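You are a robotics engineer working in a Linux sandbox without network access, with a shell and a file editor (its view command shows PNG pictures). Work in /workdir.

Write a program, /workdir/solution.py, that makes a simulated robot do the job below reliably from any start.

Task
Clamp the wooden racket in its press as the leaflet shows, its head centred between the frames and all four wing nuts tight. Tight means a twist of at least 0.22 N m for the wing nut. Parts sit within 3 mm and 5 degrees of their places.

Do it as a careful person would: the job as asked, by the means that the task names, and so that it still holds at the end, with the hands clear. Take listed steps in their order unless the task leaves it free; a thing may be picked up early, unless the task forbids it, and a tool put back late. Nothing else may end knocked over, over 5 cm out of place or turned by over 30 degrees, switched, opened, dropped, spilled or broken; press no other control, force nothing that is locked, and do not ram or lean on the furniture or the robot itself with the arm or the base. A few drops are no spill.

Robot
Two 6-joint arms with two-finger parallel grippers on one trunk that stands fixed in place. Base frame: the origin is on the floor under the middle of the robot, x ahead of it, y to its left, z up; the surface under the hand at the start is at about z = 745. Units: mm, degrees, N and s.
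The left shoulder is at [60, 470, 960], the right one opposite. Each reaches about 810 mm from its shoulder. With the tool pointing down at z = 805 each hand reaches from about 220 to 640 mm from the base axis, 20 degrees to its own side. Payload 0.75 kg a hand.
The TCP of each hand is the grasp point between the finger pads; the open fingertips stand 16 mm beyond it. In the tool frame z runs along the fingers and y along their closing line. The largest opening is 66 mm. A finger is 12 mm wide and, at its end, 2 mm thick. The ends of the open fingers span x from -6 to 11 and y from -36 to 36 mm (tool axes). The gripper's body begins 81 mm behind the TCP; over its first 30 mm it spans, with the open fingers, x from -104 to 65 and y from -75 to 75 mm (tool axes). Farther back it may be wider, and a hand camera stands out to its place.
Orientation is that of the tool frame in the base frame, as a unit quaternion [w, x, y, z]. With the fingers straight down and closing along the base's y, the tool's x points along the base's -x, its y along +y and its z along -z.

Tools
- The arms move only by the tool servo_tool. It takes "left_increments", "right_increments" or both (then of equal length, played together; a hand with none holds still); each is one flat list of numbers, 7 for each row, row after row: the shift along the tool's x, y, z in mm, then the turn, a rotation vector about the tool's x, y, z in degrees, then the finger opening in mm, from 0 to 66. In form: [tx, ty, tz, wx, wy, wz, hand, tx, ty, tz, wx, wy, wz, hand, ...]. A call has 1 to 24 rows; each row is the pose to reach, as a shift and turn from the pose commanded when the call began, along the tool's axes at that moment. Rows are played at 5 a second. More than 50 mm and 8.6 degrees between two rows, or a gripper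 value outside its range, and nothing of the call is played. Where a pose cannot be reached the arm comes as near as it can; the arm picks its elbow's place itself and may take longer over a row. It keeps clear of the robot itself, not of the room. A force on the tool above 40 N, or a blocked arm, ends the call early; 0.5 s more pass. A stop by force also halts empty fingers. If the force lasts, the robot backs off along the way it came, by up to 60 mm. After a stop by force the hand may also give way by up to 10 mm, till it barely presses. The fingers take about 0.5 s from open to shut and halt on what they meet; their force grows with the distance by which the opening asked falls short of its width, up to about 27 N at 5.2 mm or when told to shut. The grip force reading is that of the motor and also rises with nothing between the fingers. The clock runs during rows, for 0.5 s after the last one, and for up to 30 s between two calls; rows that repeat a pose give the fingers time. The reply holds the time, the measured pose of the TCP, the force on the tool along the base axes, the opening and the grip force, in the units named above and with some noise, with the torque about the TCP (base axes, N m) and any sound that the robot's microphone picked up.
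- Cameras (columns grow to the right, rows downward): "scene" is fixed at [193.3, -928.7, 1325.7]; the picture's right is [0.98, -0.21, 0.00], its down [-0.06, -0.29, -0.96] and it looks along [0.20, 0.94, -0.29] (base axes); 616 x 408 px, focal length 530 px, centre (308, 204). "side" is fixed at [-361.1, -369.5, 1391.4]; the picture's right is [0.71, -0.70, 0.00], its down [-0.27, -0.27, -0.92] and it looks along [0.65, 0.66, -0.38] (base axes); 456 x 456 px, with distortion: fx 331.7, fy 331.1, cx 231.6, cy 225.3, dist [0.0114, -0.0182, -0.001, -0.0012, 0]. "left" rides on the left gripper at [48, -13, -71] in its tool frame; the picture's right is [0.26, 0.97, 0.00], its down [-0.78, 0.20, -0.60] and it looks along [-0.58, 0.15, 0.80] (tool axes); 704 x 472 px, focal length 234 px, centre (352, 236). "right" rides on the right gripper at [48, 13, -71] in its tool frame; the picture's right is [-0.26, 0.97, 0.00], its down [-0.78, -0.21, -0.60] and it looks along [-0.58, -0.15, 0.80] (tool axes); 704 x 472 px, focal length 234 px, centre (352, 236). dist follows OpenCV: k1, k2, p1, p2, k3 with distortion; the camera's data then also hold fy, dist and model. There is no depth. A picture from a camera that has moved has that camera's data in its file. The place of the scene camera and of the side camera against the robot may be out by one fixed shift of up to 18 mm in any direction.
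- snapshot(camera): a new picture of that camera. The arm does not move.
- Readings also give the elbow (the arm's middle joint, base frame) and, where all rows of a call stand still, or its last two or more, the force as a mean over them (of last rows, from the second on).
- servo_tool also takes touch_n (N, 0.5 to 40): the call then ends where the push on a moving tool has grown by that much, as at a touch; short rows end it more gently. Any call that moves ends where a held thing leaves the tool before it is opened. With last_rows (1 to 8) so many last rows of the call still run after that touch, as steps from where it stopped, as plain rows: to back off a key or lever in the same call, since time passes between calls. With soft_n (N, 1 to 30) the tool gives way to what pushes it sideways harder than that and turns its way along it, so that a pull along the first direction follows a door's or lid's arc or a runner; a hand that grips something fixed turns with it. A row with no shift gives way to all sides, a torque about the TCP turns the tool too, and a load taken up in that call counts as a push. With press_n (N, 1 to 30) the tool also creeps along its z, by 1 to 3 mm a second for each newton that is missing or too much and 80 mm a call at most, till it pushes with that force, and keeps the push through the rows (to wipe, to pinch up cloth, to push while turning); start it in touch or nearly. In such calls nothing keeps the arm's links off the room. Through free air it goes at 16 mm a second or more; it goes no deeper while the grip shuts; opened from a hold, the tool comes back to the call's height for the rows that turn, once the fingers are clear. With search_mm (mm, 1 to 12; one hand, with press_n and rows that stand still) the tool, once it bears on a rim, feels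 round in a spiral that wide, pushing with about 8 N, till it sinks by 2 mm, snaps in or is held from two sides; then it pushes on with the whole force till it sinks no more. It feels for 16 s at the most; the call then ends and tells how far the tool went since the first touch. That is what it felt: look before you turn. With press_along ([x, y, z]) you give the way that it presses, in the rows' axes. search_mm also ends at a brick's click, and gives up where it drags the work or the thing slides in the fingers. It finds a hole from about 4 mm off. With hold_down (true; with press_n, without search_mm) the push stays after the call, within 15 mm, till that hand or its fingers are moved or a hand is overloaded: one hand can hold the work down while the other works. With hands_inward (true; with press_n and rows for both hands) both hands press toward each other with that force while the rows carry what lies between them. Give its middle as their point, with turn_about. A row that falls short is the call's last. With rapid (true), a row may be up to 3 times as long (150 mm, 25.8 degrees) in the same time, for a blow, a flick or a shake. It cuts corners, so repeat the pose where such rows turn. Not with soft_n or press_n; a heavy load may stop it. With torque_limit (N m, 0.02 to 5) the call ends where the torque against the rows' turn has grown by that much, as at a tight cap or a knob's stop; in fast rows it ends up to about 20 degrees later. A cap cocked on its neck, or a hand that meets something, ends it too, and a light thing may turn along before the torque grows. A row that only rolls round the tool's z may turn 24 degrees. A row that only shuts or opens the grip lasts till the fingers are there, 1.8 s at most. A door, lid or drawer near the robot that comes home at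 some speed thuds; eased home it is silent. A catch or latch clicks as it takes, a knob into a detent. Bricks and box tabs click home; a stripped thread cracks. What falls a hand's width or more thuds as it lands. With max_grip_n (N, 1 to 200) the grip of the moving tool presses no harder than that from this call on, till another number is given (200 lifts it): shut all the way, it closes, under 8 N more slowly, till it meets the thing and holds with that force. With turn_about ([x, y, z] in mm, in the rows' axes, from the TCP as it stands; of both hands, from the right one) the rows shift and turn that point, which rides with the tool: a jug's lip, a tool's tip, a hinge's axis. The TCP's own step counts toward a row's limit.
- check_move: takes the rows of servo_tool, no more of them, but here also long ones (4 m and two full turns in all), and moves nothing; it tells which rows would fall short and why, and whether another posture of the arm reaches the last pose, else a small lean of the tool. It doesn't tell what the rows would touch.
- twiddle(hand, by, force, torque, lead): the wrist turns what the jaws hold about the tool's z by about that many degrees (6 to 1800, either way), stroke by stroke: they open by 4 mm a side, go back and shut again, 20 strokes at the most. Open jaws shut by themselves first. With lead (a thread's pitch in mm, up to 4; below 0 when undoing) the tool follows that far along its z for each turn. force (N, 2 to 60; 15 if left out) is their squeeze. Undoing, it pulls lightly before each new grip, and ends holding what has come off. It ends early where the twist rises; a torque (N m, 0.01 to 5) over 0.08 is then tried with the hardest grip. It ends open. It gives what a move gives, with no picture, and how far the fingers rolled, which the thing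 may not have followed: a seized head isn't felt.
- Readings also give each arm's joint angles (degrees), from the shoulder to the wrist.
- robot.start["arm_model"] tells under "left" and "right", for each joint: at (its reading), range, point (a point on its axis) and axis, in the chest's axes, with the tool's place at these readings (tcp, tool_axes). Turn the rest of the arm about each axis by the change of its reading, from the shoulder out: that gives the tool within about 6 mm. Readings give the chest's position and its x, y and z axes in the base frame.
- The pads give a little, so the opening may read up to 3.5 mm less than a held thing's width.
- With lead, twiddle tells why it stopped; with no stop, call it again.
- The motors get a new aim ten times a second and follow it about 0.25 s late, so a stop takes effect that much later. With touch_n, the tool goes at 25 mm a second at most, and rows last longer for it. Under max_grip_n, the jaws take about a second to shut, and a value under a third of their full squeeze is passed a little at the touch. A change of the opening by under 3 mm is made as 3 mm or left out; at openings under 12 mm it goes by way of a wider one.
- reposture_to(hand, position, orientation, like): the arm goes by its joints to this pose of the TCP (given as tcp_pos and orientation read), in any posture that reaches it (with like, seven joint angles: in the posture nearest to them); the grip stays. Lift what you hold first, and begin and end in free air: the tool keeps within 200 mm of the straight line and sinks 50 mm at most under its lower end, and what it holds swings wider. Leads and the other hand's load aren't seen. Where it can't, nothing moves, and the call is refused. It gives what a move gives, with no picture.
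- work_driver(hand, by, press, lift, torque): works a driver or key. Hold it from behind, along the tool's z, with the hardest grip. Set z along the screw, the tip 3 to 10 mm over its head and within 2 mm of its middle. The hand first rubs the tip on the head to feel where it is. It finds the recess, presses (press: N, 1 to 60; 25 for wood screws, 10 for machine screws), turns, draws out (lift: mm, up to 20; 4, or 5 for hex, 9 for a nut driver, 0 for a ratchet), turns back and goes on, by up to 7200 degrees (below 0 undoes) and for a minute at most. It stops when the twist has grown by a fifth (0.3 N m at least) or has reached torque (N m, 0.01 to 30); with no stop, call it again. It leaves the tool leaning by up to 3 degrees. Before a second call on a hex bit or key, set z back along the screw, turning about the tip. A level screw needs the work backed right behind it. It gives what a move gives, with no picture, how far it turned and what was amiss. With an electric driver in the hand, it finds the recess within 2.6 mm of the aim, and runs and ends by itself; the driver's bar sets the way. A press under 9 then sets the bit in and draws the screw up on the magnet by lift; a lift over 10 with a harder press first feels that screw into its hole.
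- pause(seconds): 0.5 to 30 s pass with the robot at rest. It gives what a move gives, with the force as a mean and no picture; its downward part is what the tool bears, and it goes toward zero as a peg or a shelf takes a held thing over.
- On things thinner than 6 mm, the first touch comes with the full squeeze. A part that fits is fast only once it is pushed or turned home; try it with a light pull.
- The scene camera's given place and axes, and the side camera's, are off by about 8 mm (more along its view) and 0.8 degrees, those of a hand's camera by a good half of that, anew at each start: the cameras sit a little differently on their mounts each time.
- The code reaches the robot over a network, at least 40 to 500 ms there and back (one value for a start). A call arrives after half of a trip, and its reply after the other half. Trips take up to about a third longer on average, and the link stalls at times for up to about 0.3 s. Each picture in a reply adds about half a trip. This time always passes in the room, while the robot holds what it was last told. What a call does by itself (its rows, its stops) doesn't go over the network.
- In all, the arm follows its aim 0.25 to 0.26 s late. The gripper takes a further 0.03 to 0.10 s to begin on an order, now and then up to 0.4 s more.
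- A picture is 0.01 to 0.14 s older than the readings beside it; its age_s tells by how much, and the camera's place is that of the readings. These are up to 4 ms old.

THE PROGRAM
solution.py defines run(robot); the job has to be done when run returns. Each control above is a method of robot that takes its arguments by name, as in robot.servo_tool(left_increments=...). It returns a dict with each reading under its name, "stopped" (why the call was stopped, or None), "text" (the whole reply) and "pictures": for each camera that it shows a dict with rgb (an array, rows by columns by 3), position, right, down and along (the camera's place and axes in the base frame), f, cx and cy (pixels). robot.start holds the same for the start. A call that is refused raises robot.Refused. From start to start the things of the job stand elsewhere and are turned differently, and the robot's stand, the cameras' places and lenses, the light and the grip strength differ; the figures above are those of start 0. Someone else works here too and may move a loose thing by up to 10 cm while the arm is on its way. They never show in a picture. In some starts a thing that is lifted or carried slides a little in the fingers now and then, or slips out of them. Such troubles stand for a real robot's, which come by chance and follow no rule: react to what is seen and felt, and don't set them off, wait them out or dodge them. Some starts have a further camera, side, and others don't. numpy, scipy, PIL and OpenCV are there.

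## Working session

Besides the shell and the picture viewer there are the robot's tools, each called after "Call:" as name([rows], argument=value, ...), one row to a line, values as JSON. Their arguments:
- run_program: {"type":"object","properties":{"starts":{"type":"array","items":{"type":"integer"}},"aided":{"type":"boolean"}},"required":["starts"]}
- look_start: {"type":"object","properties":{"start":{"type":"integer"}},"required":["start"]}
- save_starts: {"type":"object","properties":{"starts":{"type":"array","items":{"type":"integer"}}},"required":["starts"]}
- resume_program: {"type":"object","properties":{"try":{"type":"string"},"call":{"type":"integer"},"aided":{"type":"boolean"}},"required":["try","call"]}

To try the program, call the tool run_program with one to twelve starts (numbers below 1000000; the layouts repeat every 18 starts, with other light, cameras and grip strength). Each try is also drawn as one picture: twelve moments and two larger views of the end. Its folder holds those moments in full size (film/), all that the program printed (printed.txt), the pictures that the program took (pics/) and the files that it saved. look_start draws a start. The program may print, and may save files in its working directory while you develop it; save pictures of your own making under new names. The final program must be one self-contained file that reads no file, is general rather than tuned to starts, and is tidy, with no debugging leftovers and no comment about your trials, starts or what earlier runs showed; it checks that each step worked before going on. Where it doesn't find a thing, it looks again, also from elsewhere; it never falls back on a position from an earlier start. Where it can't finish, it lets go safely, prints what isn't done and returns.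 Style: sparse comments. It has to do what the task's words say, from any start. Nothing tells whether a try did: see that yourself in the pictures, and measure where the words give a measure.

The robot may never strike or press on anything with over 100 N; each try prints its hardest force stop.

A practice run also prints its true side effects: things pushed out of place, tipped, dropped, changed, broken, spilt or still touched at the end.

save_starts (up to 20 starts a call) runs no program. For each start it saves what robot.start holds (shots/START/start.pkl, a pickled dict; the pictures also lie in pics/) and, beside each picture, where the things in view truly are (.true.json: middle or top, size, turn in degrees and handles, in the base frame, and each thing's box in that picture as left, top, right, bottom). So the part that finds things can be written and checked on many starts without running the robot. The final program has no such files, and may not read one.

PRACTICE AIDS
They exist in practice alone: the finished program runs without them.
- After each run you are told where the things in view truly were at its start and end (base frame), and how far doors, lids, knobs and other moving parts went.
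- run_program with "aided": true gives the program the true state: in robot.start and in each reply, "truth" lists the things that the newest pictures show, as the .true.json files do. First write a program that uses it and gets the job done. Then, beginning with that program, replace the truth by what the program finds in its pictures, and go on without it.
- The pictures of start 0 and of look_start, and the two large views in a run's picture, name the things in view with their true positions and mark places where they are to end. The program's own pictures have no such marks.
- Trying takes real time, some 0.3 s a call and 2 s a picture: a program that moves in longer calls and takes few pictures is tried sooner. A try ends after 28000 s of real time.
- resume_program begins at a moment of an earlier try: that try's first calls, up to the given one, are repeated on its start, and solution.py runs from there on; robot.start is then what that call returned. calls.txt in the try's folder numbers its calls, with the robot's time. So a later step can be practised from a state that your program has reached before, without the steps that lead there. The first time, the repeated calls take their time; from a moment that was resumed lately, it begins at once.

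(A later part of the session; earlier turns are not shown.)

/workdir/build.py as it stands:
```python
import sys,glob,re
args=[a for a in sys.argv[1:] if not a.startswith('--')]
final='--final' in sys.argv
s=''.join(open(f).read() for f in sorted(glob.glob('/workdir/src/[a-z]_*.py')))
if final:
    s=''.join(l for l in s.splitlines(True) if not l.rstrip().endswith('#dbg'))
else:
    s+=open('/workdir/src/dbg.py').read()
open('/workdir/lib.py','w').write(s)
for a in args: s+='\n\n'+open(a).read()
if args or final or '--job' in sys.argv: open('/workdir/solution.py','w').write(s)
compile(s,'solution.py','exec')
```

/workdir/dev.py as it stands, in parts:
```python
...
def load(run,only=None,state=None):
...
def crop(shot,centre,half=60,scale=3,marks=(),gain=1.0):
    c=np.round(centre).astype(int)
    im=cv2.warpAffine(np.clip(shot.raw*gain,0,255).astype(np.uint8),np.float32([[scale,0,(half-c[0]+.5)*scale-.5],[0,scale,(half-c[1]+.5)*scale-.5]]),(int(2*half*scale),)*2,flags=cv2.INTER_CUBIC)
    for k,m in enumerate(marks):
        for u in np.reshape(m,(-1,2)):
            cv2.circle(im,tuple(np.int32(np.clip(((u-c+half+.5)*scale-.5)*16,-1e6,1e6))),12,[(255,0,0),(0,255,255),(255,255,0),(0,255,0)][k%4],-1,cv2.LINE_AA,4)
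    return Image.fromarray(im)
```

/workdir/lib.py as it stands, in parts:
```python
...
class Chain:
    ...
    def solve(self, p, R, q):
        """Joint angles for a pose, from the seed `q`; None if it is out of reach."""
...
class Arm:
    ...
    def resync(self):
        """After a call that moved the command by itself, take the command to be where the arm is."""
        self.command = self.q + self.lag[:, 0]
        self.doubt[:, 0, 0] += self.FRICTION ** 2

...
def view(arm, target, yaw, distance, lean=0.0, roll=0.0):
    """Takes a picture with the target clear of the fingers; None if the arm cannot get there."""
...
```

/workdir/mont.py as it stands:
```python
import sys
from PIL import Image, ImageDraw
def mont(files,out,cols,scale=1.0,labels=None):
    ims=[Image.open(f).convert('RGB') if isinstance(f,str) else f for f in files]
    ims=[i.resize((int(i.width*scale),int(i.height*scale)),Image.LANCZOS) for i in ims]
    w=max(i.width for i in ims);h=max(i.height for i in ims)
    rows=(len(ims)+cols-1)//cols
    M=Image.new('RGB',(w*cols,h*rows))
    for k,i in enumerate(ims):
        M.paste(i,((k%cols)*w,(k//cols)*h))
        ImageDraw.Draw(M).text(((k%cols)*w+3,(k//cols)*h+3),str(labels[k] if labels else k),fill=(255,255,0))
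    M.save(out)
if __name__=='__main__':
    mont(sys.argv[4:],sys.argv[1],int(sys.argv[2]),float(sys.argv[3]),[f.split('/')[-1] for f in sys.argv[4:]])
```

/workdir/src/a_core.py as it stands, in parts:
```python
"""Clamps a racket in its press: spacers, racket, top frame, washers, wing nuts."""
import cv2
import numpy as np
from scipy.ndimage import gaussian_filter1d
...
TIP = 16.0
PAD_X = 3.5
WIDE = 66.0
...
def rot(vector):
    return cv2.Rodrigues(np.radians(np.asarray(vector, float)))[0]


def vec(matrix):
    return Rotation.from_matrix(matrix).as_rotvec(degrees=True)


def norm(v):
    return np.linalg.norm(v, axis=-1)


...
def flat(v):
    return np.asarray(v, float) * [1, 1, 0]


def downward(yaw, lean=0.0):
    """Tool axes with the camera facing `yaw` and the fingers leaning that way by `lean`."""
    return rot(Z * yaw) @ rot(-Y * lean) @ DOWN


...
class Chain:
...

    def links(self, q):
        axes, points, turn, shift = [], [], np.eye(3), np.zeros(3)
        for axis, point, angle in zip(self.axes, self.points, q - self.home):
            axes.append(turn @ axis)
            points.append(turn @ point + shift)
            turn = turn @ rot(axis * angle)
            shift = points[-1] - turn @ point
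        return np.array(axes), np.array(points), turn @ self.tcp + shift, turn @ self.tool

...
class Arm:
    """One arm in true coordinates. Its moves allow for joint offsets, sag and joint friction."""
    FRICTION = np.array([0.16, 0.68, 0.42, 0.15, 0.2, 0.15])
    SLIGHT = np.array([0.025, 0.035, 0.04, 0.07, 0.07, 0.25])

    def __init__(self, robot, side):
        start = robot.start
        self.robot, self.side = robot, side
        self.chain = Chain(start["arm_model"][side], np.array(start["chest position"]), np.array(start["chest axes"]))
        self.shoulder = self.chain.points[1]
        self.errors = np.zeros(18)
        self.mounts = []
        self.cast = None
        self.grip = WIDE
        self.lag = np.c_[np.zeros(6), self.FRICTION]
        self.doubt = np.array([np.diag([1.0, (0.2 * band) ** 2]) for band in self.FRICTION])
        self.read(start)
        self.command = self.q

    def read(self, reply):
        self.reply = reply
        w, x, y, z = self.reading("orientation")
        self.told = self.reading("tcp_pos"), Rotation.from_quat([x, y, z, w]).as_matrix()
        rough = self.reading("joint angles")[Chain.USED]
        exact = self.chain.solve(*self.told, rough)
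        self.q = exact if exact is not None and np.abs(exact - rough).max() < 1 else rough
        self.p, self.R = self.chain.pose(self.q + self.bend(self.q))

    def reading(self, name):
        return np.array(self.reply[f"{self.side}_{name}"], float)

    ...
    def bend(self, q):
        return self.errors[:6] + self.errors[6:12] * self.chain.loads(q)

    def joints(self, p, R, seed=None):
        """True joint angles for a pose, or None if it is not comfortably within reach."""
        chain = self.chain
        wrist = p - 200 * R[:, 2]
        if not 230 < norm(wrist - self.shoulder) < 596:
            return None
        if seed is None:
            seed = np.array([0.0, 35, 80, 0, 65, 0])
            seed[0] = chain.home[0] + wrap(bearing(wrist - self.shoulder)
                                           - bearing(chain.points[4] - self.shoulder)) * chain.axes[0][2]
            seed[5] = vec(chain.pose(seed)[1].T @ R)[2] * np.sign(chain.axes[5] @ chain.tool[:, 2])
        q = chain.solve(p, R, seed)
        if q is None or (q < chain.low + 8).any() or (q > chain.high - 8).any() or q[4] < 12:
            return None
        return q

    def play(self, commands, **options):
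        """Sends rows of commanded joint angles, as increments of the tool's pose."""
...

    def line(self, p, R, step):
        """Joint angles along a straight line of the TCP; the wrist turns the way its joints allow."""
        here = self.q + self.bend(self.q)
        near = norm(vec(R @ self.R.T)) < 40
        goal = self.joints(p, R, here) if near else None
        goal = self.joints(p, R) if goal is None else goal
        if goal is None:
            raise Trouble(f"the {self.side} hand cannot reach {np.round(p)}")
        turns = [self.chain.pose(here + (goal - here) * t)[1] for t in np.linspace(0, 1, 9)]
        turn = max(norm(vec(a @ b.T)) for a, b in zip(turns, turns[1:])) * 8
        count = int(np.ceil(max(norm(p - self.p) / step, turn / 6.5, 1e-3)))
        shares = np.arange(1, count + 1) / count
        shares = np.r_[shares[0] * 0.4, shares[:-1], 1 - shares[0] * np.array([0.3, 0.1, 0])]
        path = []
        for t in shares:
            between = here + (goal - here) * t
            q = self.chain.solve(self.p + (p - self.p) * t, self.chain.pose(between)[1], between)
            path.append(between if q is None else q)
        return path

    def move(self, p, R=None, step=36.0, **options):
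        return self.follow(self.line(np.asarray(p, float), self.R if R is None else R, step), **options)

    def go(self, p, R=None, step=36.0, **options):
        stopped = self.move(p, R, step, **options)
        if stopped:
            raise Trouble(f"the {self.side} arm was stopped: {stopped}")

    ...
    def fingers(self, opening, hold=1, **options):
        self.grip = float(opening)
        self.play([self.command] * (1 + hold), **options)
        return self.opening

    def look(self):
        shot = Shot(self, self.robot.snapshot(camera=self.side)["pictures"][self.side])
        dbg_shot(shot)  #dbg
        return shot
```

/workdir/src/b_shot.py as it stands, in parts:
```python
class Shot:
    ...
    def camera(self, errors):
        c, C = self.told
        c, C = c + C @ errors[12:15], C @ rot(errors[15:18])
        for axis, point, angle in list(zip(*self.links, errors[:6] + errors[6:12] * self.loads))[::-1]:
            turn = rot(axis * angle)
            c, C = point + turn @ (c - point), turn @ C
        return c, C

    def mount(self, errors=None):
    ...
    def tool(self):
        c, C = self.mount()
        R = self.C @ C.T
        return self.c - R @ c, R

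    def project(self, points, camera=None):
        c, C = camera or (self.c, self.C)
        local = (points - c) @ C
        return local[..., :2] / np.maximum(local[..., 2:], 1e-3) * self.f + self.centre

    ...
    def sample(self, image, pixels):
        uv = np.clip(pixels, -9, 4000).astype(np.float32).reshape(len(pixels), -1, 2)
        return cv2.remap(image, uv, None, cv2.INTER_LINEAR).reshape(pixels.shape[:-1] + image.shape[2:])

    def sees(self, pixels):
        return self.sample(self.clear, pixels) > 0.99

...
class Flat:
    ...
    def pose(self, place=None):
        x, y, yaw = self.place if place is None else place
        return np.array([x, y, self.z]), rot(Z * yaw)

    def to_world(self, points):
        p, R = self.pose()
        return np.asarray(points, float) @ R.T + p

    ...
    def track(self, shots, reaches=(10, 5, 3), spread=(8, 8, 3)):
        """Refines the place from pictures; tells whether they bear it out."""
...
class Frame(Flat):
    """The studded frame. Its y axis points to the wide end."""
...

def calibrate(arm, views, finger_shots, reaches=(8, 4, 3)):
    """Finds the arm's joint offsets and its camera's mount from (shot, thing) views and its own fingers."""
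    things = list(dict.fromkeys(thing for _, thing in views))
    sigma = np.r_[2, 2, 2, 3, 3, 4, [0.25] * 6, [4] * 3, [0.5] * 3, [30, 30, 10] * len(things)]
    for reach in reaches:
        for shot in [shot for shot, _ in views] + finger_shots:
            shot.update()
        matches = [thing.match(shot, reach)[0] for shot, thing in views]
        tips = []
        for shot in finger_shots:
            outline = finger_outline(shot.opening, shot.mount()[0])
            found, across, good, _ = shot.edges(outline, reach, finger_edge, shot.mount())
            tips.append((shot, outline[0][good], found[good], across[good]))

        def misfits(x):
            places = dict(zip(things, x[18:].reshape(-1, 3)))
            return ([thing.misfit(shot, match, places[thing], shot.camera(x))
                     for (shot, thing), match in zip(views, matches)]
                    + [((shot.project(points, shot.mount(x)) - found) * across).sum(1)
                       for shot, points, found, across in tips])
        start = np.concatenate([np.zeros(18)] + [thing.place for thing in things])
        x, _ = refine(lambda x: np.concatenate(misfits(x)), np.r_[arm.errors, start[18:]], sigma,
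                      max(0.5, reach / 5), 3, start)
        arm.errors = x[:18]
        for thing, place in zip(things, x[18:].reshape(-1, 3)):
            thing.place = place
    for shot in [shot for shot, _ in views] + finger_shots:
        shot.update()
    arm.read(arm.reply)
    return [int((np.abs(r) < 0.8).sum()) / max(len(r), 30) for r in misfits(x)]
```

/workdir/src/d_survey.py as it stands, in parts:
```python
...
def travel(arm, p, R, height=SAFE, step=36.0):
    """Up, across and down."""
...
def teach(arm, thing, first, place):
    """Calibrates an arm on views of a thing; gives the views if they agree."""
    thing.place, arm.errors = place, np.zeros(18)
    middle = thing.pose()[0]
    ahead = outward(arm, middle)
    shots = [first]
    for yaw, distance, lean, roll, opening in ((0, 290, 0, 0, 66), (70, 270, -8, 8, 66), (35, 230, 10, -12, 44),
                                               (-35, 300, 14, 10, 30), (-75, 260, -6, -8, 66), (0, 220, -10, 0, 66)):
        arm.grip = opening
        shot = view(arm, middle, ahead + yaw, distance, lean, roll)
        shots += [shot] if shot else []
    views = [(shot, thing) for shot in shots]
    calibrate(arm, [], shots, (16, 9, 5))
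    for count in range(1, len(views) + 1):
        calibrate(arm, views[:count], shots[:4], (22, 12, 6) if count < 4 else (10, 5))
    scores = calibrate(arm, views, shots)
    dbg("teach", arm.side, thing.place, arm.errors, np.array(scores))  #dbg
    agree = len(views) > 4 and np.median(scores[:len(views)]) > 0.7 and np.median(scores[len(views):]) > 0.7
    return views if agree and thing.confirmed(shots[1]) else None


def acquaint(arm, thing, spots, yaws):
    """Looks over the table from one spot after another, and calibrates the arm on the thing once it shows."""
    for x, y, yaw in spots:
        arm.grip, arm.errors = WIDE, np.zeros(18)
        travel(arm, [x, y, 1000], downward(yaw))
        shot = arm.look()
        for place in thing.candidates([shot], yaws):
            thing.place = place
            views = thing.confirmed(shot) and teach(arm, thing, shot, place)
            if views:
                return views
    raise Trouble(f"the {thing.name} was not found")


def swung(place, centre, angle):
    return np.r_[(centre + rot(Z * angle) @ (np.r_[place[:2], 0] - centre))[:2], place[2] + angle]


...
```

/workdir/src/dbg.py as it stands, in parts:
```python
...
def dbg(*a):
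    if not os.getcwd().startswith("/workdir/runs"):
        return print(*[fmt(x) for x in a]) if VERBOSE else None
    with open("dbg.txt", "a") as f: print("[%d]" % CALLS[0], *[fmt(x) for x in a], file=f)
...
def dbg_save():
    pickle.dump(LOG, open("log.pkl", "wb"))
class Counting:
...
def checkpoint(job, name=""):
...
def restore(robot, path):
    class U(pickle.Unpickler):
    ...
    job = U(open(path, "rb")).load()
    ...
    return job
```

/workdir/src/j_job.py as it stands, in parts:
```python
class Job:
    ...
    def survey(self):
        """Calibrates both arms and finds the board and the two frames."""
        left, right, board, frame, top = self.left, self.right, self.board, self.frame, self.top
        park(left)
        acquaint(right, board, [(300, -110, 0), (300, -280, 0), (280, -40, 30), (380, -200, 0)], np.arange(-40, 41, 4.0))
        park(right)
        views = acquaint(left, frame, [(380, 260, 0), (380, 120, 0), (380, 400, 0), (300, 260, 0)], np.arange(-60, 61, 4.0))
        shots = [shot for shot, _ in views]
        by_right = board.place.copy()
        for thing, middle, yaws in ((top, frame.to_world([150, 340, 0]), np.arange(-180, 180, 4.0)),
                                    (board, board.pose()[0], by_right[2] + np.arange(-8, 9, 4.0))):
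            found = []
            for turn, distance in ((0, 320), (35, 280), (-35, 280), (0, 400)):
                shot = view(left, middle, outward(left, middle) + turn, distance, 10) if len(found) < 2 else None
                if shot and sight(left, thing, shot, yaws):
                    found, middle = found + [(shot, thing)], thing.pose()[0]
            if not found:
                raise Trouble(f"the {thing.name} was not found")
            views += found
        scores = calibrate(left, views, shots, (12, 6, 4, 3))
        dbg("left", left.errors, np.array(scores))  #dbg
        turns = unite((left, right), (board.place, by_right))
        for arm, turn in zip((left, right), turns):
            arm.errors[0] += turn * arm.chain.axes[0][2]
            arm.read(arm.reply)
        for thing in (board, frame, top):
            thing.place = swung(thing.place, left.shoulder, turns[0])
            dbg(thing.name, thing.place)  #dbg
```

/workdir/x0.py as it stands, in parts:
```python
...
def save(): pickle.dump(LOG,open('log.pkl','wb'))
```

```bash
cd /workdir
python3 - <<'E'
s=open('src/a_core.py').read()
s=s.replace('''import cv2
import numpy''','''import copy

import cv2
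import numpy''')
s=s.replace('''    def links(self, q):''','''    def moved(self, shift, turn):
        """The same arm with its base shifted, and turned about the shoulder."""
        other, pivot = copy.copy(self), self.points[1]
        other.points, other.tcp = ((p - pivot) @ turn.T + pivot + shift for p in (self.points, self.tcp))
        other.axes, other.tool = self.axes @ turn.T, turn @ self.tool
        return other

    def links(self, q):''')
s=s.replace('''    """One arm in true coordinates. Its moves allow for joint offsets, sag and joint friction."""''','''    """One arm in true coordinates. Its moves allow for its calibration, sag and joint friction.

    `errors` holds joint offsets, joint give under load, the camera's shift and turn, the base's shift and turn.
    """''')
s=s.replace('''        self.shoulder = self.chain.points[1]
        self.errors = np.zeros(18)
''','''        self.reply = start
        self.correct(np.zeros(24))
''')
s=s.replace('''        self.read(start)
        self.command = self.q

''','''        self.command = self.q

    def correct(self, errors):
        self.errors = errors
        self.true = self.chain.moved(errors[18:21], rot(errors[21:24]))
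        self.shoulder = self.true.points[1]
        self.read(self.reply)

''')
s=s.replace("self.p, self.R = self.chain.pose(self.q + self.bend(self.q))","self.p, self.R = self.true.pose(self.q + self.bend(self.q))")
s=s.replace('''        chain = self.chain
        wrist''','''        chain = self.true
        wrist''')
a=s.index('    def line(self'); b=s.index('    def move(self')
s=s[:a]+s[a:b].replace('self.chain','self.true')+s[b:]
open('src/a_core.py','w').write(s)
s=open('src/b_shot.py').read()
s=s.replace('''            c, C = point + turn @ (c - point), turn @ C
        return c, C''','''            c, C = point + turn @ (c - point), turn @ C
        turn, pivot = rot(errors[21:24]), self.links[1][1]
        return pivot + turn @ (c - pivot) + errors[18:21], turn @ C''')
a=s.index('def calibrate(')
t=s[a:]
t=t.replace("np.r_[2, 2, 2, 3, 3, 4, [0.25] * 6, [4] * 3, [0.5] * 3, [30, 30, 10] * len(things)]","np.r_[0.01, 1, 1, 3, 3, 4, [0.12] * 6, [4] * 3, [0.5] * 3, 0.01, 0.01, 3, 0.6, 0.6, 0.01,\n                  [30, 30, 10] * len(things)]")
t=t.replace('x[18:]','x[24:]').replace('np.zeros(18)','np.zeros(24)').replace('start[18:]','start[24:]').replace('arm.errors = x[:18]','arm.correct(x[:24])').replace('    arm.read(arm.reply)\n','')
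t=t.replace('''"""Finds the arm's joint offsets and its camera's mount from''','''"""Finds the arm's errors from''')
s=s[:a]+t
open('src/b_shot.py','w').write(s)
s=open('src/d_survey.py').read()
s=s.replace('''    thing.place, arm.errors = place, np.zeros(18)
''','''    thing.place = place
    arm.correct(np.zeros(24))
''').replace('''        arm.grip, arm.errors = WIDE, np.zeros(18)
''','''        arm.grip = WIDE
        arm.correct(np.zeros(24))
''')
s=s[:s.index('def swung(')]+'''def tie(arm, seen, place):
    """Shifts and turns an arm's coordinates so that what it saw at `seen` lies at `place`."""
    turn, errors = rot(Z * (place[2] - seen[2])), arm.errors.copy()
    errors[18:20] += (flat(place - arm.shoulder) - turn @ flat(seen - arm.shoulder))[:2]
    errors[21:24] = vec(turn @ rot(errors[21:24]))
    arm.correct(errors)
'''
open('src/d_survey.py','w').write(s)
s=open('src/j_job.py').read()
s=s[:s.index('        turns = unite')]+'''        tie(right, by_right, board.place)
        dbg("places", board.place, frame.place, top.place)  #dbg
'''
open('src/j_job.py','w').write(s)
E
cat > e1.py <<'E'
def truth_of(robot, name):
    return [np.array(t['centre']) for t in TRUTH if t['name']==name]
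def say(arm,tag,target=None):
    dbg(tag,'tip',arm.tip,'' if target is None else arm.p-target,'open',arm.opening,float(arm.reading('grasp_force')),'F',arm.reading('force'),arm.reading('ft_torque'))
def grasp(L,centre,yaw,width,ztip,x=PAD_X):
    R=downward(yaw); p=np.r_[centre[:2],ztip]-R@[x,0,TIP]
    L.grip=width+22
    travel(L,p+Z*45,R); L.look(); L.go(p+Z*14,R); L.go(p+Z*14,R); L.look(); L.go(p,R,step=5); say(L,'down',p)
    if abs(L.p[2]-p[2])>1: L.go(p,R); say(L,'down',p)
    L.fingers(0,hold=3); say(L,'shut',p); L.look()
    off=L.R.T@(np.r_[centre[:2],centre[2]]-L.p); off[1]=0
    L.go(p+Z*50,R); say(L,'up'); L.look()
    return off
def onto(job,k,off,half,yaw=0):
    L,frame=job.left,job.frame
    R=downward(yaw); S=frame.to_world(Frame.STUDS[k]+Z*46)
    p=S+Z*half-R@off
    travel(L,p+Z*40,R); frame.track([L.look()]); S=frame.to_world(Frame.STUDS[k]+Z*46); p=S+Z*half-R@off
    for i in range(4):
        L.go(p+Z*4,R); say(L,'hover',p)
        if norm(flat(L.p-p))<.7: break
    L.look()
    L.go(p-Z*6,R,step=3,free=False); say(L,'in',p); L.look()
    return p,R
def run(robot):
    global TRUTH
    TRUTH=max((json.load(open(f))['things'] for f in glob.glob('/workdir/shots/8/pics/*.true.json')),key=len)
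    robot=Counting(robot)
    try:
        job=Job(robot); job.survey(); checkpoint(job,'survey'); L=job.left
        fix=flat(job.board.place-truth_of(robot,'fittings board')[0])
        for k,c in ((1,truth_of(robot,'black spacer')[0]),):
            off=grasp(L,c+fix,0,18,746.5); dbg(off)
            p,R=onto(job,k,off,4.75)
            if L.p[2]-p[2]>-2.5:
                L.play([L.command]*3,press_n=5,search_mm=5); say(L,'search',p); L.look()
            L.go(flat(L.p)+Z*(p[2]-22),R,step=5,free=False); say(L,'deep',p); L.look()
            L.fingers(30); L.go(p+Z*40,R); job.frame.track([L.look()])
        off=grasp(L,truth_of(robot,'steel washer')[0]+fix,-75,22,759); dbg(off)
        p,R=onto(job,3,off,1.5)
        if L.p[2]-p[2]>-2.5:
            L.play([L.command]*3,press_n=5,search_mm=5); say(L,'search',p); L.look()
        L.go(flat(L.p)+Z*(p[2]-22),R,step=5,free=False); say(L,'deep',p); L.look()
        L.fingers(34); L.go(p+Z*40,R); job.frame.track([L.look()])
        checkpoint(job,'before nut')
        off=grasp(L,truth_of(robot,'wing nut')[0]+fix,0,14,755.5,x=0); dbg(off)
        p,R=onto(job,0,off,10)
        checkpoint(job,'nut on')
    finally: dbg_save()
import json,glob
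E
python3 build.py e1.py
```

```text
(no output)
```

Call:
run_program(starts=[8])

```text
start 8: the program ran to its end; ended at 171 s after 116 calls; force stops 0; side effects: pr nut0 is still touched; picture: runs/011_start8/film.png
truly, at the start (base frame, mm): studded press frame middle [470.0, 359.0, 768.0], turned -89.0 degrees; wooden racket middle [317.0, 471.0, 756.0], turned -89.0 degrees; top press frame middle [591.0, 729.0, 759.0], turned -82.0 degrees; black spacer middle [432.0, 58.0, 750.0], turned -114.0 degrees; steel washer middle [326.0, 89.0, 763.0], turned 90.0 degrees; black spacer middle [476.0, 56.0, 750.0], turned 48.0 degrees; steel washer middle [326.0, 33.0, 763.0], turned 90.0 degrees; black spacer middle [400.0, -91.0, 759.0], turned -6.0 degrees; steel washer middle [326.0, -23.0, 763.0], turned 90.0 degrees; black spacer middle [469.0, -19.0, 750.0], turned 102.0 degrees; steel washer middle [326.0, -79.0, 763.0], turned 90.0 degrees; wing nut middle [384.0, 89.0, 764.0], turned -180.0 degrees; wing nut middle [384.0, 33.0, 764.0], turned -180.0 degrees; wing nut middle [384.0, -23.0, 764.0], turned 180.0 degrees; wing nut middle [396.0, -58.0, 761.0], turned 10.0 degrees; fittings board middle [326.0, 5.0, 753.0], turned -90.0 degrees
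truly, at the end (base frame, mm): studded press frame middle [469.0, 359.0, 768.0], turned -89.0 degrees; wooden racket middle [317.0, 471.0, 756.0], turned -89.0 degrees; top press frame middle [591.0, 729.0, 759.0], turned -82.0 degrees; black spacer middle [369.0, 475.0, 760.0], turned -114.0 degrees; steel washer middle [394.0, 240.0, 757.0], turned 165.0 degrees; black spacer middle [476.0, 56.0, 750.0], turned 48.0 degrees; steel washer middle [326.0, 33.0, 763.0], turned 90.0 degrees; black spacer middle [400.0, -91.0, 759.0], turned -6.0 degrees; steel washer middle [326.0, -23.0, 763.0], turned 90.0 degrees; black spacer middle [469.0, -19.0, 750.0], turned 102.0 degrees; steel washer middle [326.0, -79.0, 763.0], turned 90.0 degrees; wing nut middle [565.0, 479.0, 797.0], turned -180.0 degrees; wing nut middle [384.0, 33.0, 764.0], turned -180.0 degrees; wing nut middle [384.0, -23.0, 764.0], turned -180.0 degrees; wing nut middle [393.0, -59.0, 761.0], turned 10.0 degrees; white butt cap middle [471.0, -439.0, 760.0], turned -90.0 degrees
```

```bash
cd /workdir && grep -hv candidate runs/011*/dbg.txt | sed 's/  */ /g;s/\b0\././g'
```

```text
[15] teach right [334.4 4.44 .14] [-. -.56 .02 .09 -2.94 -3.6 . .01 .07 .06 .04 -. 3.15 .23 -1.3 .44 -.09 -.23 . -. -.55 -.39 -.03 -. ] [1. 1. 1. .99 .99 1. 1. 1. .99 1. 1. 1. .98 .97]
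[30] teach left [472.34 356.44 1. ] [ . -.04 -.02 .52 -.76 .75 . . .02 -.22 -.17 -. -.34 -2.4 5.3 -.13 -.01 -.33 . . -3.54 -.32 -.28 . ] [.99 .99 1. .91 .98 .99 .98 1. .99 .98 .99 .99 1. .99]
[32] track TopFrame [594.94 726.96 7.32] [-1.06 -1.04 -.68] .98 [.08 .11 .06]
[34] track TopFrame [594.47 727. 7.11] [-1.53 3. -.89] .87 [.11 .11 .07]
[36] track Board [327.84 2.61 -.32] [-.16 -1.39 -.46] .97 [.12 .14 .1 ]
[38] track Board [327.98 2.87 -.29] [-.02 -1.13 -.44] .92 [.08 .14 .07]
[38] left [ . .11 .18 .52 -.79 .85 . -.01 -.03 -.22 -.15 . -.31 -2.34 5.3 -.11 -.03 -.34 . . -3.56 -.2 -.38 . ] [.99 .98 1. .88 .98 .99 .98 1. .94 1. 1. 1. .99 .98 .99 .99 1. .99]
[38] places [328.21 3.06 -.23] [472.62 356.98 1.07] [595.51 727.5 7.33]
[38] CHECKPOINT survey clock 70.20 cpu 5.68
[45] down tip [434.18 57.08 746.56] [.02 .99 .05] open 40.00 .00 F [-.6 1. 5.7] [-.01 .12 -.01]
[46] shut tip [434.54 55.95 746.46] [ .32 -.11 -.04] open 16.70 32.90 F [ 1.8 -.8 6.1] [.09 .17 . ]
[48] up tip [432.66 56.7 788.26] open 16.70 33.40 F [-.3 -.2 -3.6] [-.1 -.05 .05]
[49] [ 3.83 . 12.46]
[53] track Frame [471.81 356.79 1.11] [-.81 -.2 .04] .81 [.07 .13 .06]
[54] hover tip [370.25 473.06 794.78] [-1.53 .21 2.55] open 16.70 33.10 F [-.7 .6 .9] [-.02 -.14 .02]
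[55] hover tip [377.44 472.07 801.5 ] [ 5.28 -.78 9.35] open 16.70 33.40 F [-1.1 -.3 -3. ] [ .02 -.15 . ]
[56] hover tip [373.11 472.88 796.88] [1.18 .01 4.68] open 16.70 33.10 F [.9 .3 2.5] [-.02 .12 .01]
[57] hover tip [371.92 472.95 795.38] [.08 .11 3.16] open 16.70 33.20 F [ .7 -.8 .8] [ .02 -.1 -.03]
[59] in tip [372.43 472.56 787.59] [ .59 -.29 -4.63] open 16.70 32.70 F [.1 .7 2.4] [-.02 .07 -.01]
[61] deep tip [372.55 472.01 770.8 ] [ .71 -.88 -21.42] open 16.70 33.10 F [.1 .3 1.2] [-.05 .14 .02]
[65] track Frame [471.68 356.75 1.06] [-.13 -.03 -.05] .93 [.07 .09 .05]
[73] down tip [329.1 87.11 758.86] [ .81 . -.14] open 43.70 .00 F [ .9 -.1 1.9] [.11 .09 .03]
[74] shut tip [328.9 87.31 758.66] [ .61 .2 -.34] open 20.50 33.10 F [ .3 -.3 4.6] [ .08 .08 -.01]
[76] up tip [326.52 90.12 804.76] open 20.50 32.60 F [ .6 -.1 -2.2] [-.09 -.03 . ]
[77] [ 3.45 . 11.66]
[81] track Frame [472.57 356.84 1.1 ] [.88 .09 .05] .93 [.07 .13 .05]
[82] hover tip [396.9 236.84 791.08] [-.88 -.53 2.91] open 20.50 33.30 F [-1.3 .1 .9] [-.08 -.09 .02]
[83] hover tip [399.59 236.76 794.29] [ 1.81 -.64 6.13] open 20.50 33.30 F [-1.4 -.4 -2.8] [-.02 -.11 -.02]
[84] hover tip [398.55 236.59 793.48] [ .71 -.74 5.33] open 20.50 32.80 F [ 3.8 -2.4 -1. ] [.01 .07 .01]
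[85] hover tip [396.82 237.13 792.27] [-.98 -.23 4.12] open 20.50 33.10 F [ 1.1 -.6 1.1] [ .15 .1 -.02]
[87] in tip [396.65 237.76 782.17] [-1.13 .38 -6. ] open 20.50 33.00 F [-.9 -.4 .6] [-.01 -.07 . ]
[89] deep tip [396.6 237.81 766.27] [ -1.15 .39 -21.9 ] open 20.50 33.30 F [ 1.3 -.3 1.5] [.09 .1 . ]
[93] track Frame [472.35 356.82 .96] [-.21 -.02 -.15] .96 [.07 .1 .05]
[93] CHECKPOINT before nut clock 141.30 cpu 6.33
[101] down tip [383.63 87.52 755.84] [.87 .41 .35] open 34.40 .10 F [ 1. -.5 1.7] [ .11 .03 -.01]
[102] shut tip [383.33 87.72 755.34] [ .58 .61 -.15] open 13.30 33.00 F [.2 .1 .8] [.09 .02 .01]
[104] up tip [381.97 88.87 800.24] open 13.30 33.40 F [ .6 -.3 -3.5] [-.03 -.08 -.02]
[105] [.6 . 7.34]
[109] track Frame [472.31 357.16 .66] [-.04 .34 -.3 ] .94 [.07 .15 .07]
[110] hover tip [565.84 474.25 795.31] [-.15 -1.91 2.96] open 13.30 33.40 F [-.5 .2 1.1] [-.06 .11 .05]
[111] hover tip [566.33 475.1 796. ] [ .25 -1.1 3.67] open 13.30 32.70 F [ 6.9 .5 -1.1] [-.02 .14 .02]
[112] hover tip [567.59 475.23 799.61] [ 1.53 -1. 7.27] open 13.30 33.10 F [-1.9 .3 -2.8] [-.04 -.15 .06]
[113] hover tip [566.23 476.14 796.89] [ .14 -.1 4.56] open 13.30 32.80 F [1.7 .4 2.1] [-.01 .14 -.02]
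[115] in tip [565.87 476.13 787.19] [-.22 -.12 -5.15] open 13.30 33.10 F [ .3 -.3 .6] [-.01 .12 .01]
[116] CHECKPOINT nut on clock 171.10 cpu 6.62
```

```bash
cd /workdir && cat > an8.py <<'E'
from dev import *
job,sh=load('011_start8'); n=[k for k in sorted(sh) if k>38]; print(n)
sel=[44,47,58,60,65,72,77,86,88,100,105,114,116]
sel=[k for k in sel if k in sh]
mont([crop(sh[k],np.array([365,200]),85,1.8,gain=1.4) for k in sel],'v/a.png',4,labels=sel)
E
python3 an8.py
```

```text
[41, 44, 47, 49, 53, 58, 60, 62, 65, 69, 72, 75, 77, 81, 86, 88, 90, 93, 97, 100, 103, 105, 109, 114, 116]
```

View /workdir/v/a.png

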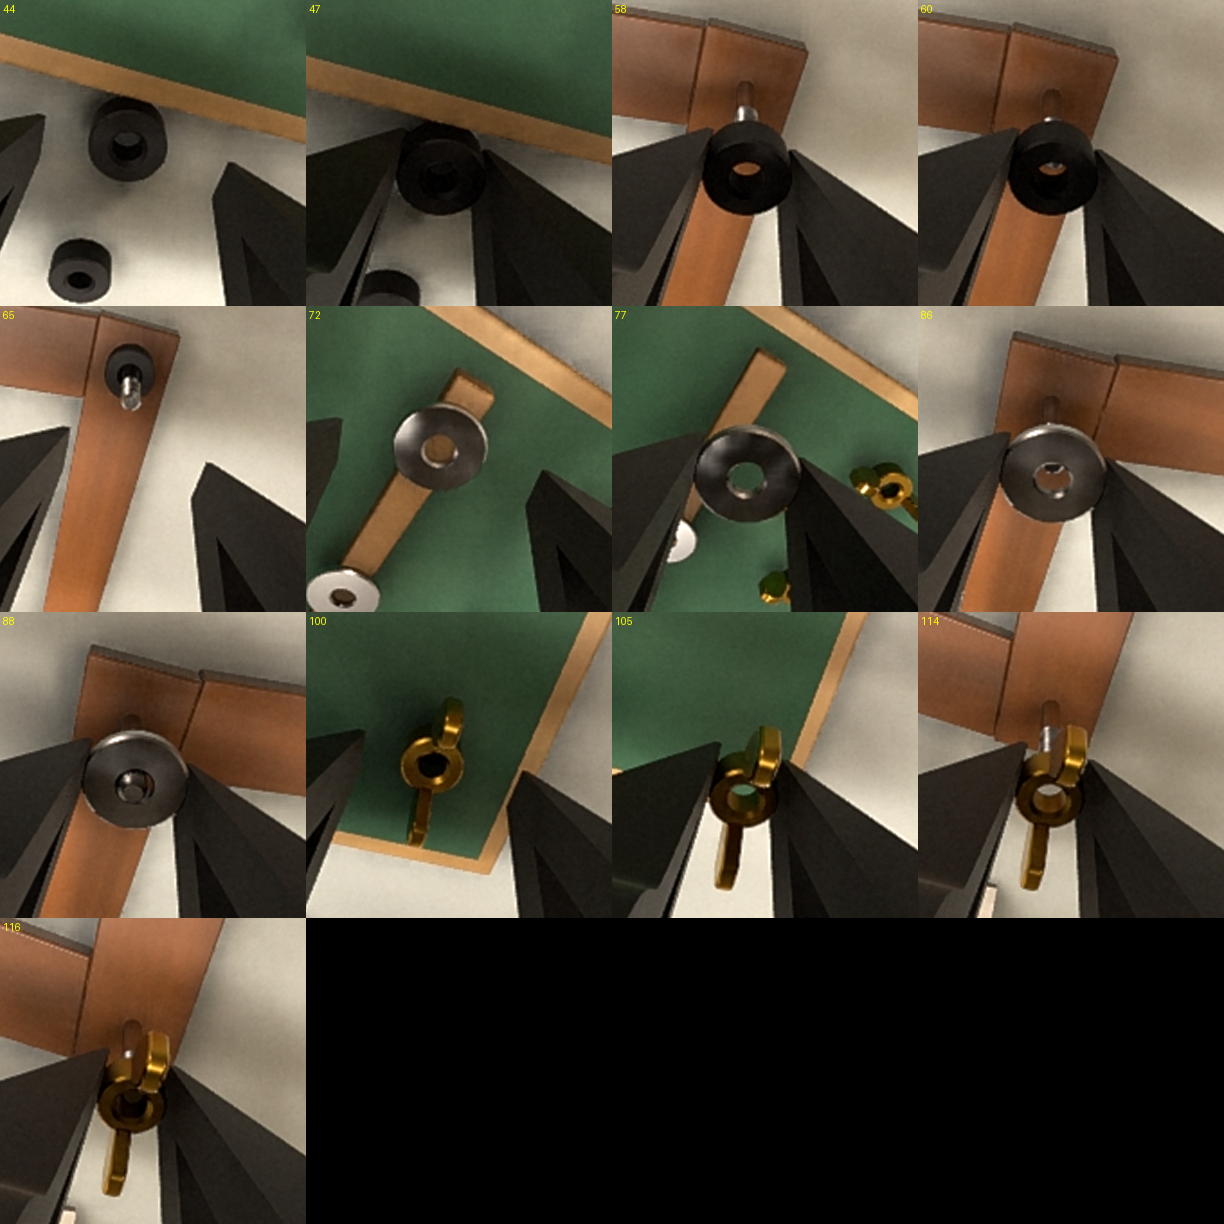

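```bash
cd /workdir && cat > e2.py <<'E'
def say(arm,tag,target=None):
    dbg(tag,'p',arm.p,'roll %.0f'%arm.q[5],'open',arm.opening,float(arm.reading('grasp_force')),'F',arm.reading('force'),arm.reading('ft_torque'))
def roll(L,deg,dz=0,**o):
    n=int(np.ceil(abs(deg)/23.5))
    rows=[v for i in list(range(1,n+1))+[n] for v in (0,0,dz*i/n,0,0,deg*i/n,L.grip)]
    p,R=L.chain.pose(L.command)
    L.read(L.robot.servo_tool(left_increments=[float(v) for v in rows],**o))
    L.command=L.chain.solve(p+R[:,2]*dz,R@rot(Z*deg),L.command+np.eye(6)[5]*deg*np.sign(L.chain.axes[5]@L.chain.tool[:,2]))
    if L.reply['stopped']: dbg('stopped',L.reply['stopped']); L.resync()
def run(robot):
    robot=Counting(robot)
    try:
        job=restore(robot,'/workdir/runs/011_start8/state_116.pkl'); L=job.left
        say(L,'start')
        for i in range(3):
            roll(L,0.1,2); say(L,'push')
        L.look()
        for i in range(2):
            roll(L,60); say(L,'turn')
        L.look()
        L.fingers(48); say(L,'open'); L.look()
        roll(L,-180); say(L,'back'); L.look()
        for k in range(8):
            L.fingers(0); roll(L,180,0.5); say(L,'stroke'); 
            L.fingers(48); roll(L,-180)
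            if k%2: L.look()
        checkpoint(job,'x')
    finally: dbg_save()
E
python3 build.py e2.py
```

```text
(no output)
```

Call:
resume_program(try="011_start8", call=116)

```text
start 8: the program ran to its end; ended at 240 s after 47 calls; force stops 0; side effects: none; picture: runs/012_start8/film.png
truly, at the start (base frame, mm): studded press frame middle [470.0, 359.0, 768.0], turned -89.0 degrees; wooden racket middle [317.0, 471.0, 756.0], turned -89.0 degrees; top press frame middle [591.0, 729.0, 759.0], turned -82.0 degrees; black spacer middle [432.0, 58.0, 750.0], turned -114.0 degrees; steel washer middle [326.0, 89.0, 763.0], turned 90.0 degrees; black spacer middle [476.0, 56.0, 750.0], turned 48.0 degrees; steel washer middle [326.0, 33.0, 763.0], turned 90.0 degrees; black spacer middle [400.0, -91.0, 759.0], turned -6.0 degrees; steel washer middle [326.0, -23.0, 763.0], turned 90.0 degrees; black spacer middle [469.0, -19.0, 750.0], turned 102.0 degrees; steel washer middle [326.0, -79.0, 763.0], turned 90.0 degrees; wing nut middle [384.0, 89.0, 764.0], turned -180.0 degrees; wing nut middle [384.0, 33.0, 764.0], turned -180.0 degrees; wing nut middle [384.0, -23.0, 764.0], turned 180.0 degrees; wing nut middle [396.0, -58.0, 761.0], turned 10.0 degrees; fittings board middle [326.0, 5.0, 753.0], turned -90.0 degrees
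truly, at the end (base frame, mm): studded press frame middle [468.0, 360.0, 768.0], turned -89.0 degrees; wooden racket middle [317.0, 471.0, 756.0], turned -89.0 degrees; top press frame middle [591.0, 729.0, 759.0], turned -82.0 degrees; black spacer middle [368.0, 476.0, 760.0], turned -114.0 degrees; steel washer middle [392.0, 241.0, 757.0], turned 165.0 degrees; black spacer middle [476.0, 56.0, 750.0], turned 48.0 degrees; steel washer middle [326.0, 33.0, 763.0], turned 90.0 degrees; black spacer middle [400.0, -91.0, 759.0], turned -6.0 degrees; steel washer middle [326.0, -23.0, 763.0], turned 90.0 degrees; black spacer middle [469.0, -19.0, 750.0], turned 102.0 degrees; steel washer middle [326.0, -79.0, 763.0], turned 90.0 degrees; wing nut middle [564.0, 479.0, 790.0], turned 72.0 degrees; wing nut middle [384.0, 33.0, 764.0], turned -180.0 degrees; wing nut middle [384.0, -23.0, 764.0], turned -180.0 degrees; wing nut middle [393.0, -59.0, 761.0], turned 10.0 degrees; white butt cap middle [471.0, -439.0, 760.0], turned -90.0 degrees
```

```bash
cd /workdir && ls runs | tail -1; grep -hv candidate runs/012*/dbg.txt | sed 's/  */ /g;s/\b0\././g'
```

```text
012_start8
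[116] start p [569.33 476.16 803.2 ] roll -1 open 13.30 33.10 F [ .3 -.3 .6] [-.01 .12 .01]
[117] push p [568.74 476.55 800.58] roll -1 open 13.30 33.30 F [-1. -.1 4.3] [-.04 .11 .02]
[118] push p [568.94 476.65 800.48] roll -1 open 13.30 33.00 F [-2.4 .9 8.8] [ . .23 -.04]
[119] push p [569.14 476.65 800.39] roll -1 open 13.30 33.20 F [-3.8 -.7 10.8] [-.04 .23 -.04]
[121] turn p [569.84 475.85 800.1 ] roll -61 open 13.30 33.40 F [-4.3 -.5 10.8] [-.12 .12 .1 ]
[122] turn p [570.04 475.75 799.91] roll -121 open 13.30 33.00 F [-3.3 .1 9.4] [-.13 .14 .05]
[124] open p [569.94 475.74 800.1 ] roll -121 open 48.00 .00 F [-1.1 -.1 -.2] [ .01 -.12 -.04]
[126] back p [569.36 475.84 794.39] roll 58 open 48.00 .00 F [-.8 -.1 .9] [ .04 -.03 -.03]
[129] stroke p [568.77 477.23 793.57] roll -121 open 13.30 33.50 F [1.4 1. 2.4] [-.02 .08 .04]
[133] stroke p [568.17 476.43 792.57] roll -121 open 13.00 33.40 F [-.8 .1 -.7] [-.08 -.13 .05]
[138] stroke p [568.17 476.63 791.86] roll -121 open 13.00 33.00 F [-.7 -.4 -.1] [-.03 -.21 .03]
[142] stroke p [568.38 476.73 791.37] roll -121 open 13.00 32.50 F [ 3.4 -.6 2.1] [-.04 .01 .05]
[147] stroke p [567.48 477.23 789.95] roll -121 open 13.00 31.90 F [-3.6 -.2 .5] [-.03 -.26 .06]
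[151] stroke p [568.08 476.42 789.56] roll -121 open 13.00 32.80 F [-.8 .6 -.1] [ . -.14 .03]
[156] stroke p [568.08 476.52 789.16] roll -121 open 13.00 32.50 F [ .5 -.4 -.3] [-.05 -.03 .05]
[160] stroke p [567.98 476.02 788.76] roll -121 open 13.00 33.00 F [-2.1 -.2 -.6] [-.01 -.21 .06]
[163] CHECKPOINT x clock 239.50 cpu .64
```

```bash
cd /workdir
cat > e2.py <<'E'
def run(robot):
    robot=Counting(robot)
    try:
        job=restore(robot,'/workdir/runs/012_start8/state_163.pkl'); L=job.left
        L.grip=66; L.go(L.p+Z*60)
        h=job.frame.to_world([-150,325,0])
        for t,yaw,d in ((h,0,300),(h,90,260),(h,-90,260),(h-Y*150,0,180),(h-Y*300,0,200),(h-Y*450,0,200),(job.top.pose()[0],0,300),(job.top.pose()[0],0,170)):
            view(L,t,yaw,d)
        checkpoint(job,'x')
    finally: dbg_save()
E
python3 build.py e2.py
cat >> dev.py <<'E'
def ortho(shots,x0,x1,y0,y1,z,px=1.0,gain=1.0):
    g=np.dstack([*np.meshgrid(np.arange(x0,x1,1/px),np.arange(y0,y1,1/px),indexing='ij'),np.zeros((len(np.arange(x0,x1,1/px)),len(np.arange(y0,y1,1/px))))+z])
    out=np.zeros(g.shape);best=np.zeros(g.shape[:2])
    for s in shots:
        uv=s.project(g);w=s.sees(uv)/norm(g-s.c);m=w>best;out[m]=s.sample(s.rgb,uv)[m];best=np.maximum(best,w)
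    return np.clip(out*gain,0,255).astype(np.uint8)
E
```

```text
(no output)
```

Call:
resume_program(try="012_start8", call=163)

```text
start 8: the program ran to its end; ended at 278 s after 22 calls; force stops 0; side effects: none; picture: runs/013_start8/film.png
truly, at the start (base frame, mm): studded press frame middle [470.0, 359.0, 768.0], turned -89.0 degrees; wooden racket middle [317.0, 471.0, 756.0], turned -89.0 degrees; top press frame middle [591.0, 729.0, 759.0], turned -82.0 degrees; black spacer middle [432.0, 58.0, 750.0], turned -114.0 degrees; steel washer middle [326.0, 89.0, 763.0], turned 90.0 degrees; black spacer middle [476.0, 56.0, 750.0], turned 48.0 degrees; steel washer middle [326.0, 33.0, 763.0], turned 90.0 degrees; black spacer middle [400.0, -91.0, 759.0], turned -6.0 degrees; steel washer middle [326.0, -23.0, 763.0], turned 90.0 degrees; black spacer middle [469.0, -19.0, 750.0], turned 102.0 degrees; steel washer middle [326.0, -79.0, 763.0], turned 90.0 degrees; wing nut middle [384.0, 89.0, 764.0], turned -180.0 degrees; wing nut middle [384.0, 33.0, 764.0], turned -180.0 degrees; wing nut middle [384.0, -23.0, 764.0], turned 180.0 degrees; wing nut middle [396.0, -58.0, 761.0], turned 10.0 degrees; fittings board middle [326.0, 5.0, 753.0], turned -90.0 degrees
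truly, at the end (base frame, mm): studded press frame middle [468.0, 360.0, 768.0], turned -89.0 degrees; wooden racket middle [317.0, 471.0, 756.0], turned -89.0 degrees; top press frame middle [591.0, 729.0, 759.0], turned -82.0 degrees; black spacer middle [476.0, 56.0, 750.0], turned 48.0 degrees; steel washer middle [326.0, 33.0, 763.0], turned 90.0 degrees; black spacer middle [400.0, -91.0, 759.0], turned -6.0 degrees; steel washer middle [326.0, -23.0, 763.0], turned 90.0 degrees; black spacer middle [469.0, -19.0, 750.0], turned 102.0 degrees; steel washer middle [326.0, -79.0, 763.0], turned 90.0 degrees; wing nut middle [384.0, 33.0, 764.0], turned -180.0 degrees; wing nut middle [384.0, -23.0, 764.0], turned -180.0 degrees; wing nut middle [393.0, -59.0, 761.0], turned 10.0 degrees; white butt cap middle [471.0, -439.0, 760.0], turned -90.0 degrees; red scrap tray middle [491.0, -325.0, 759.0], turned -90.0 degrees
```

```bash
cd /workdir && cat > an8.py <<'E'
from dev import *
job,sh=load('013_start8'); n=sorted(sh); print(n,job.frame.place,job.top.place)
A=ortho([sh[k] for k in n[:3]],200,440,490,830,752,1.6)
B=ortho([sh[k] for k in n[3:6]],270,370,120,620,755,1.6)
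ims=[Image.fromarray(A),Image.fromarray(sh[n[3]].raw[:384,80:624]),Image.fromarray(sh[n[6]].raw[:384,80:624]),Image.fromarray(sh[n[7]].raw[:384,80:624])]
mont(ims,'v/a.png',2); M=Image.open('v/a.png'); W=Image.new('RGB',(M.width,M.height+160)); W.paste(M,(0,0)); W.paste(Image.fromarray(B),(0,M.height)); W.save('v/a.png')
E
python3 an8.py
```

```text
[167, 169, 172, 175, 178, 180, 182, 185] [472.31 357.16   0.66] [595.51 727.5    7.33]
```

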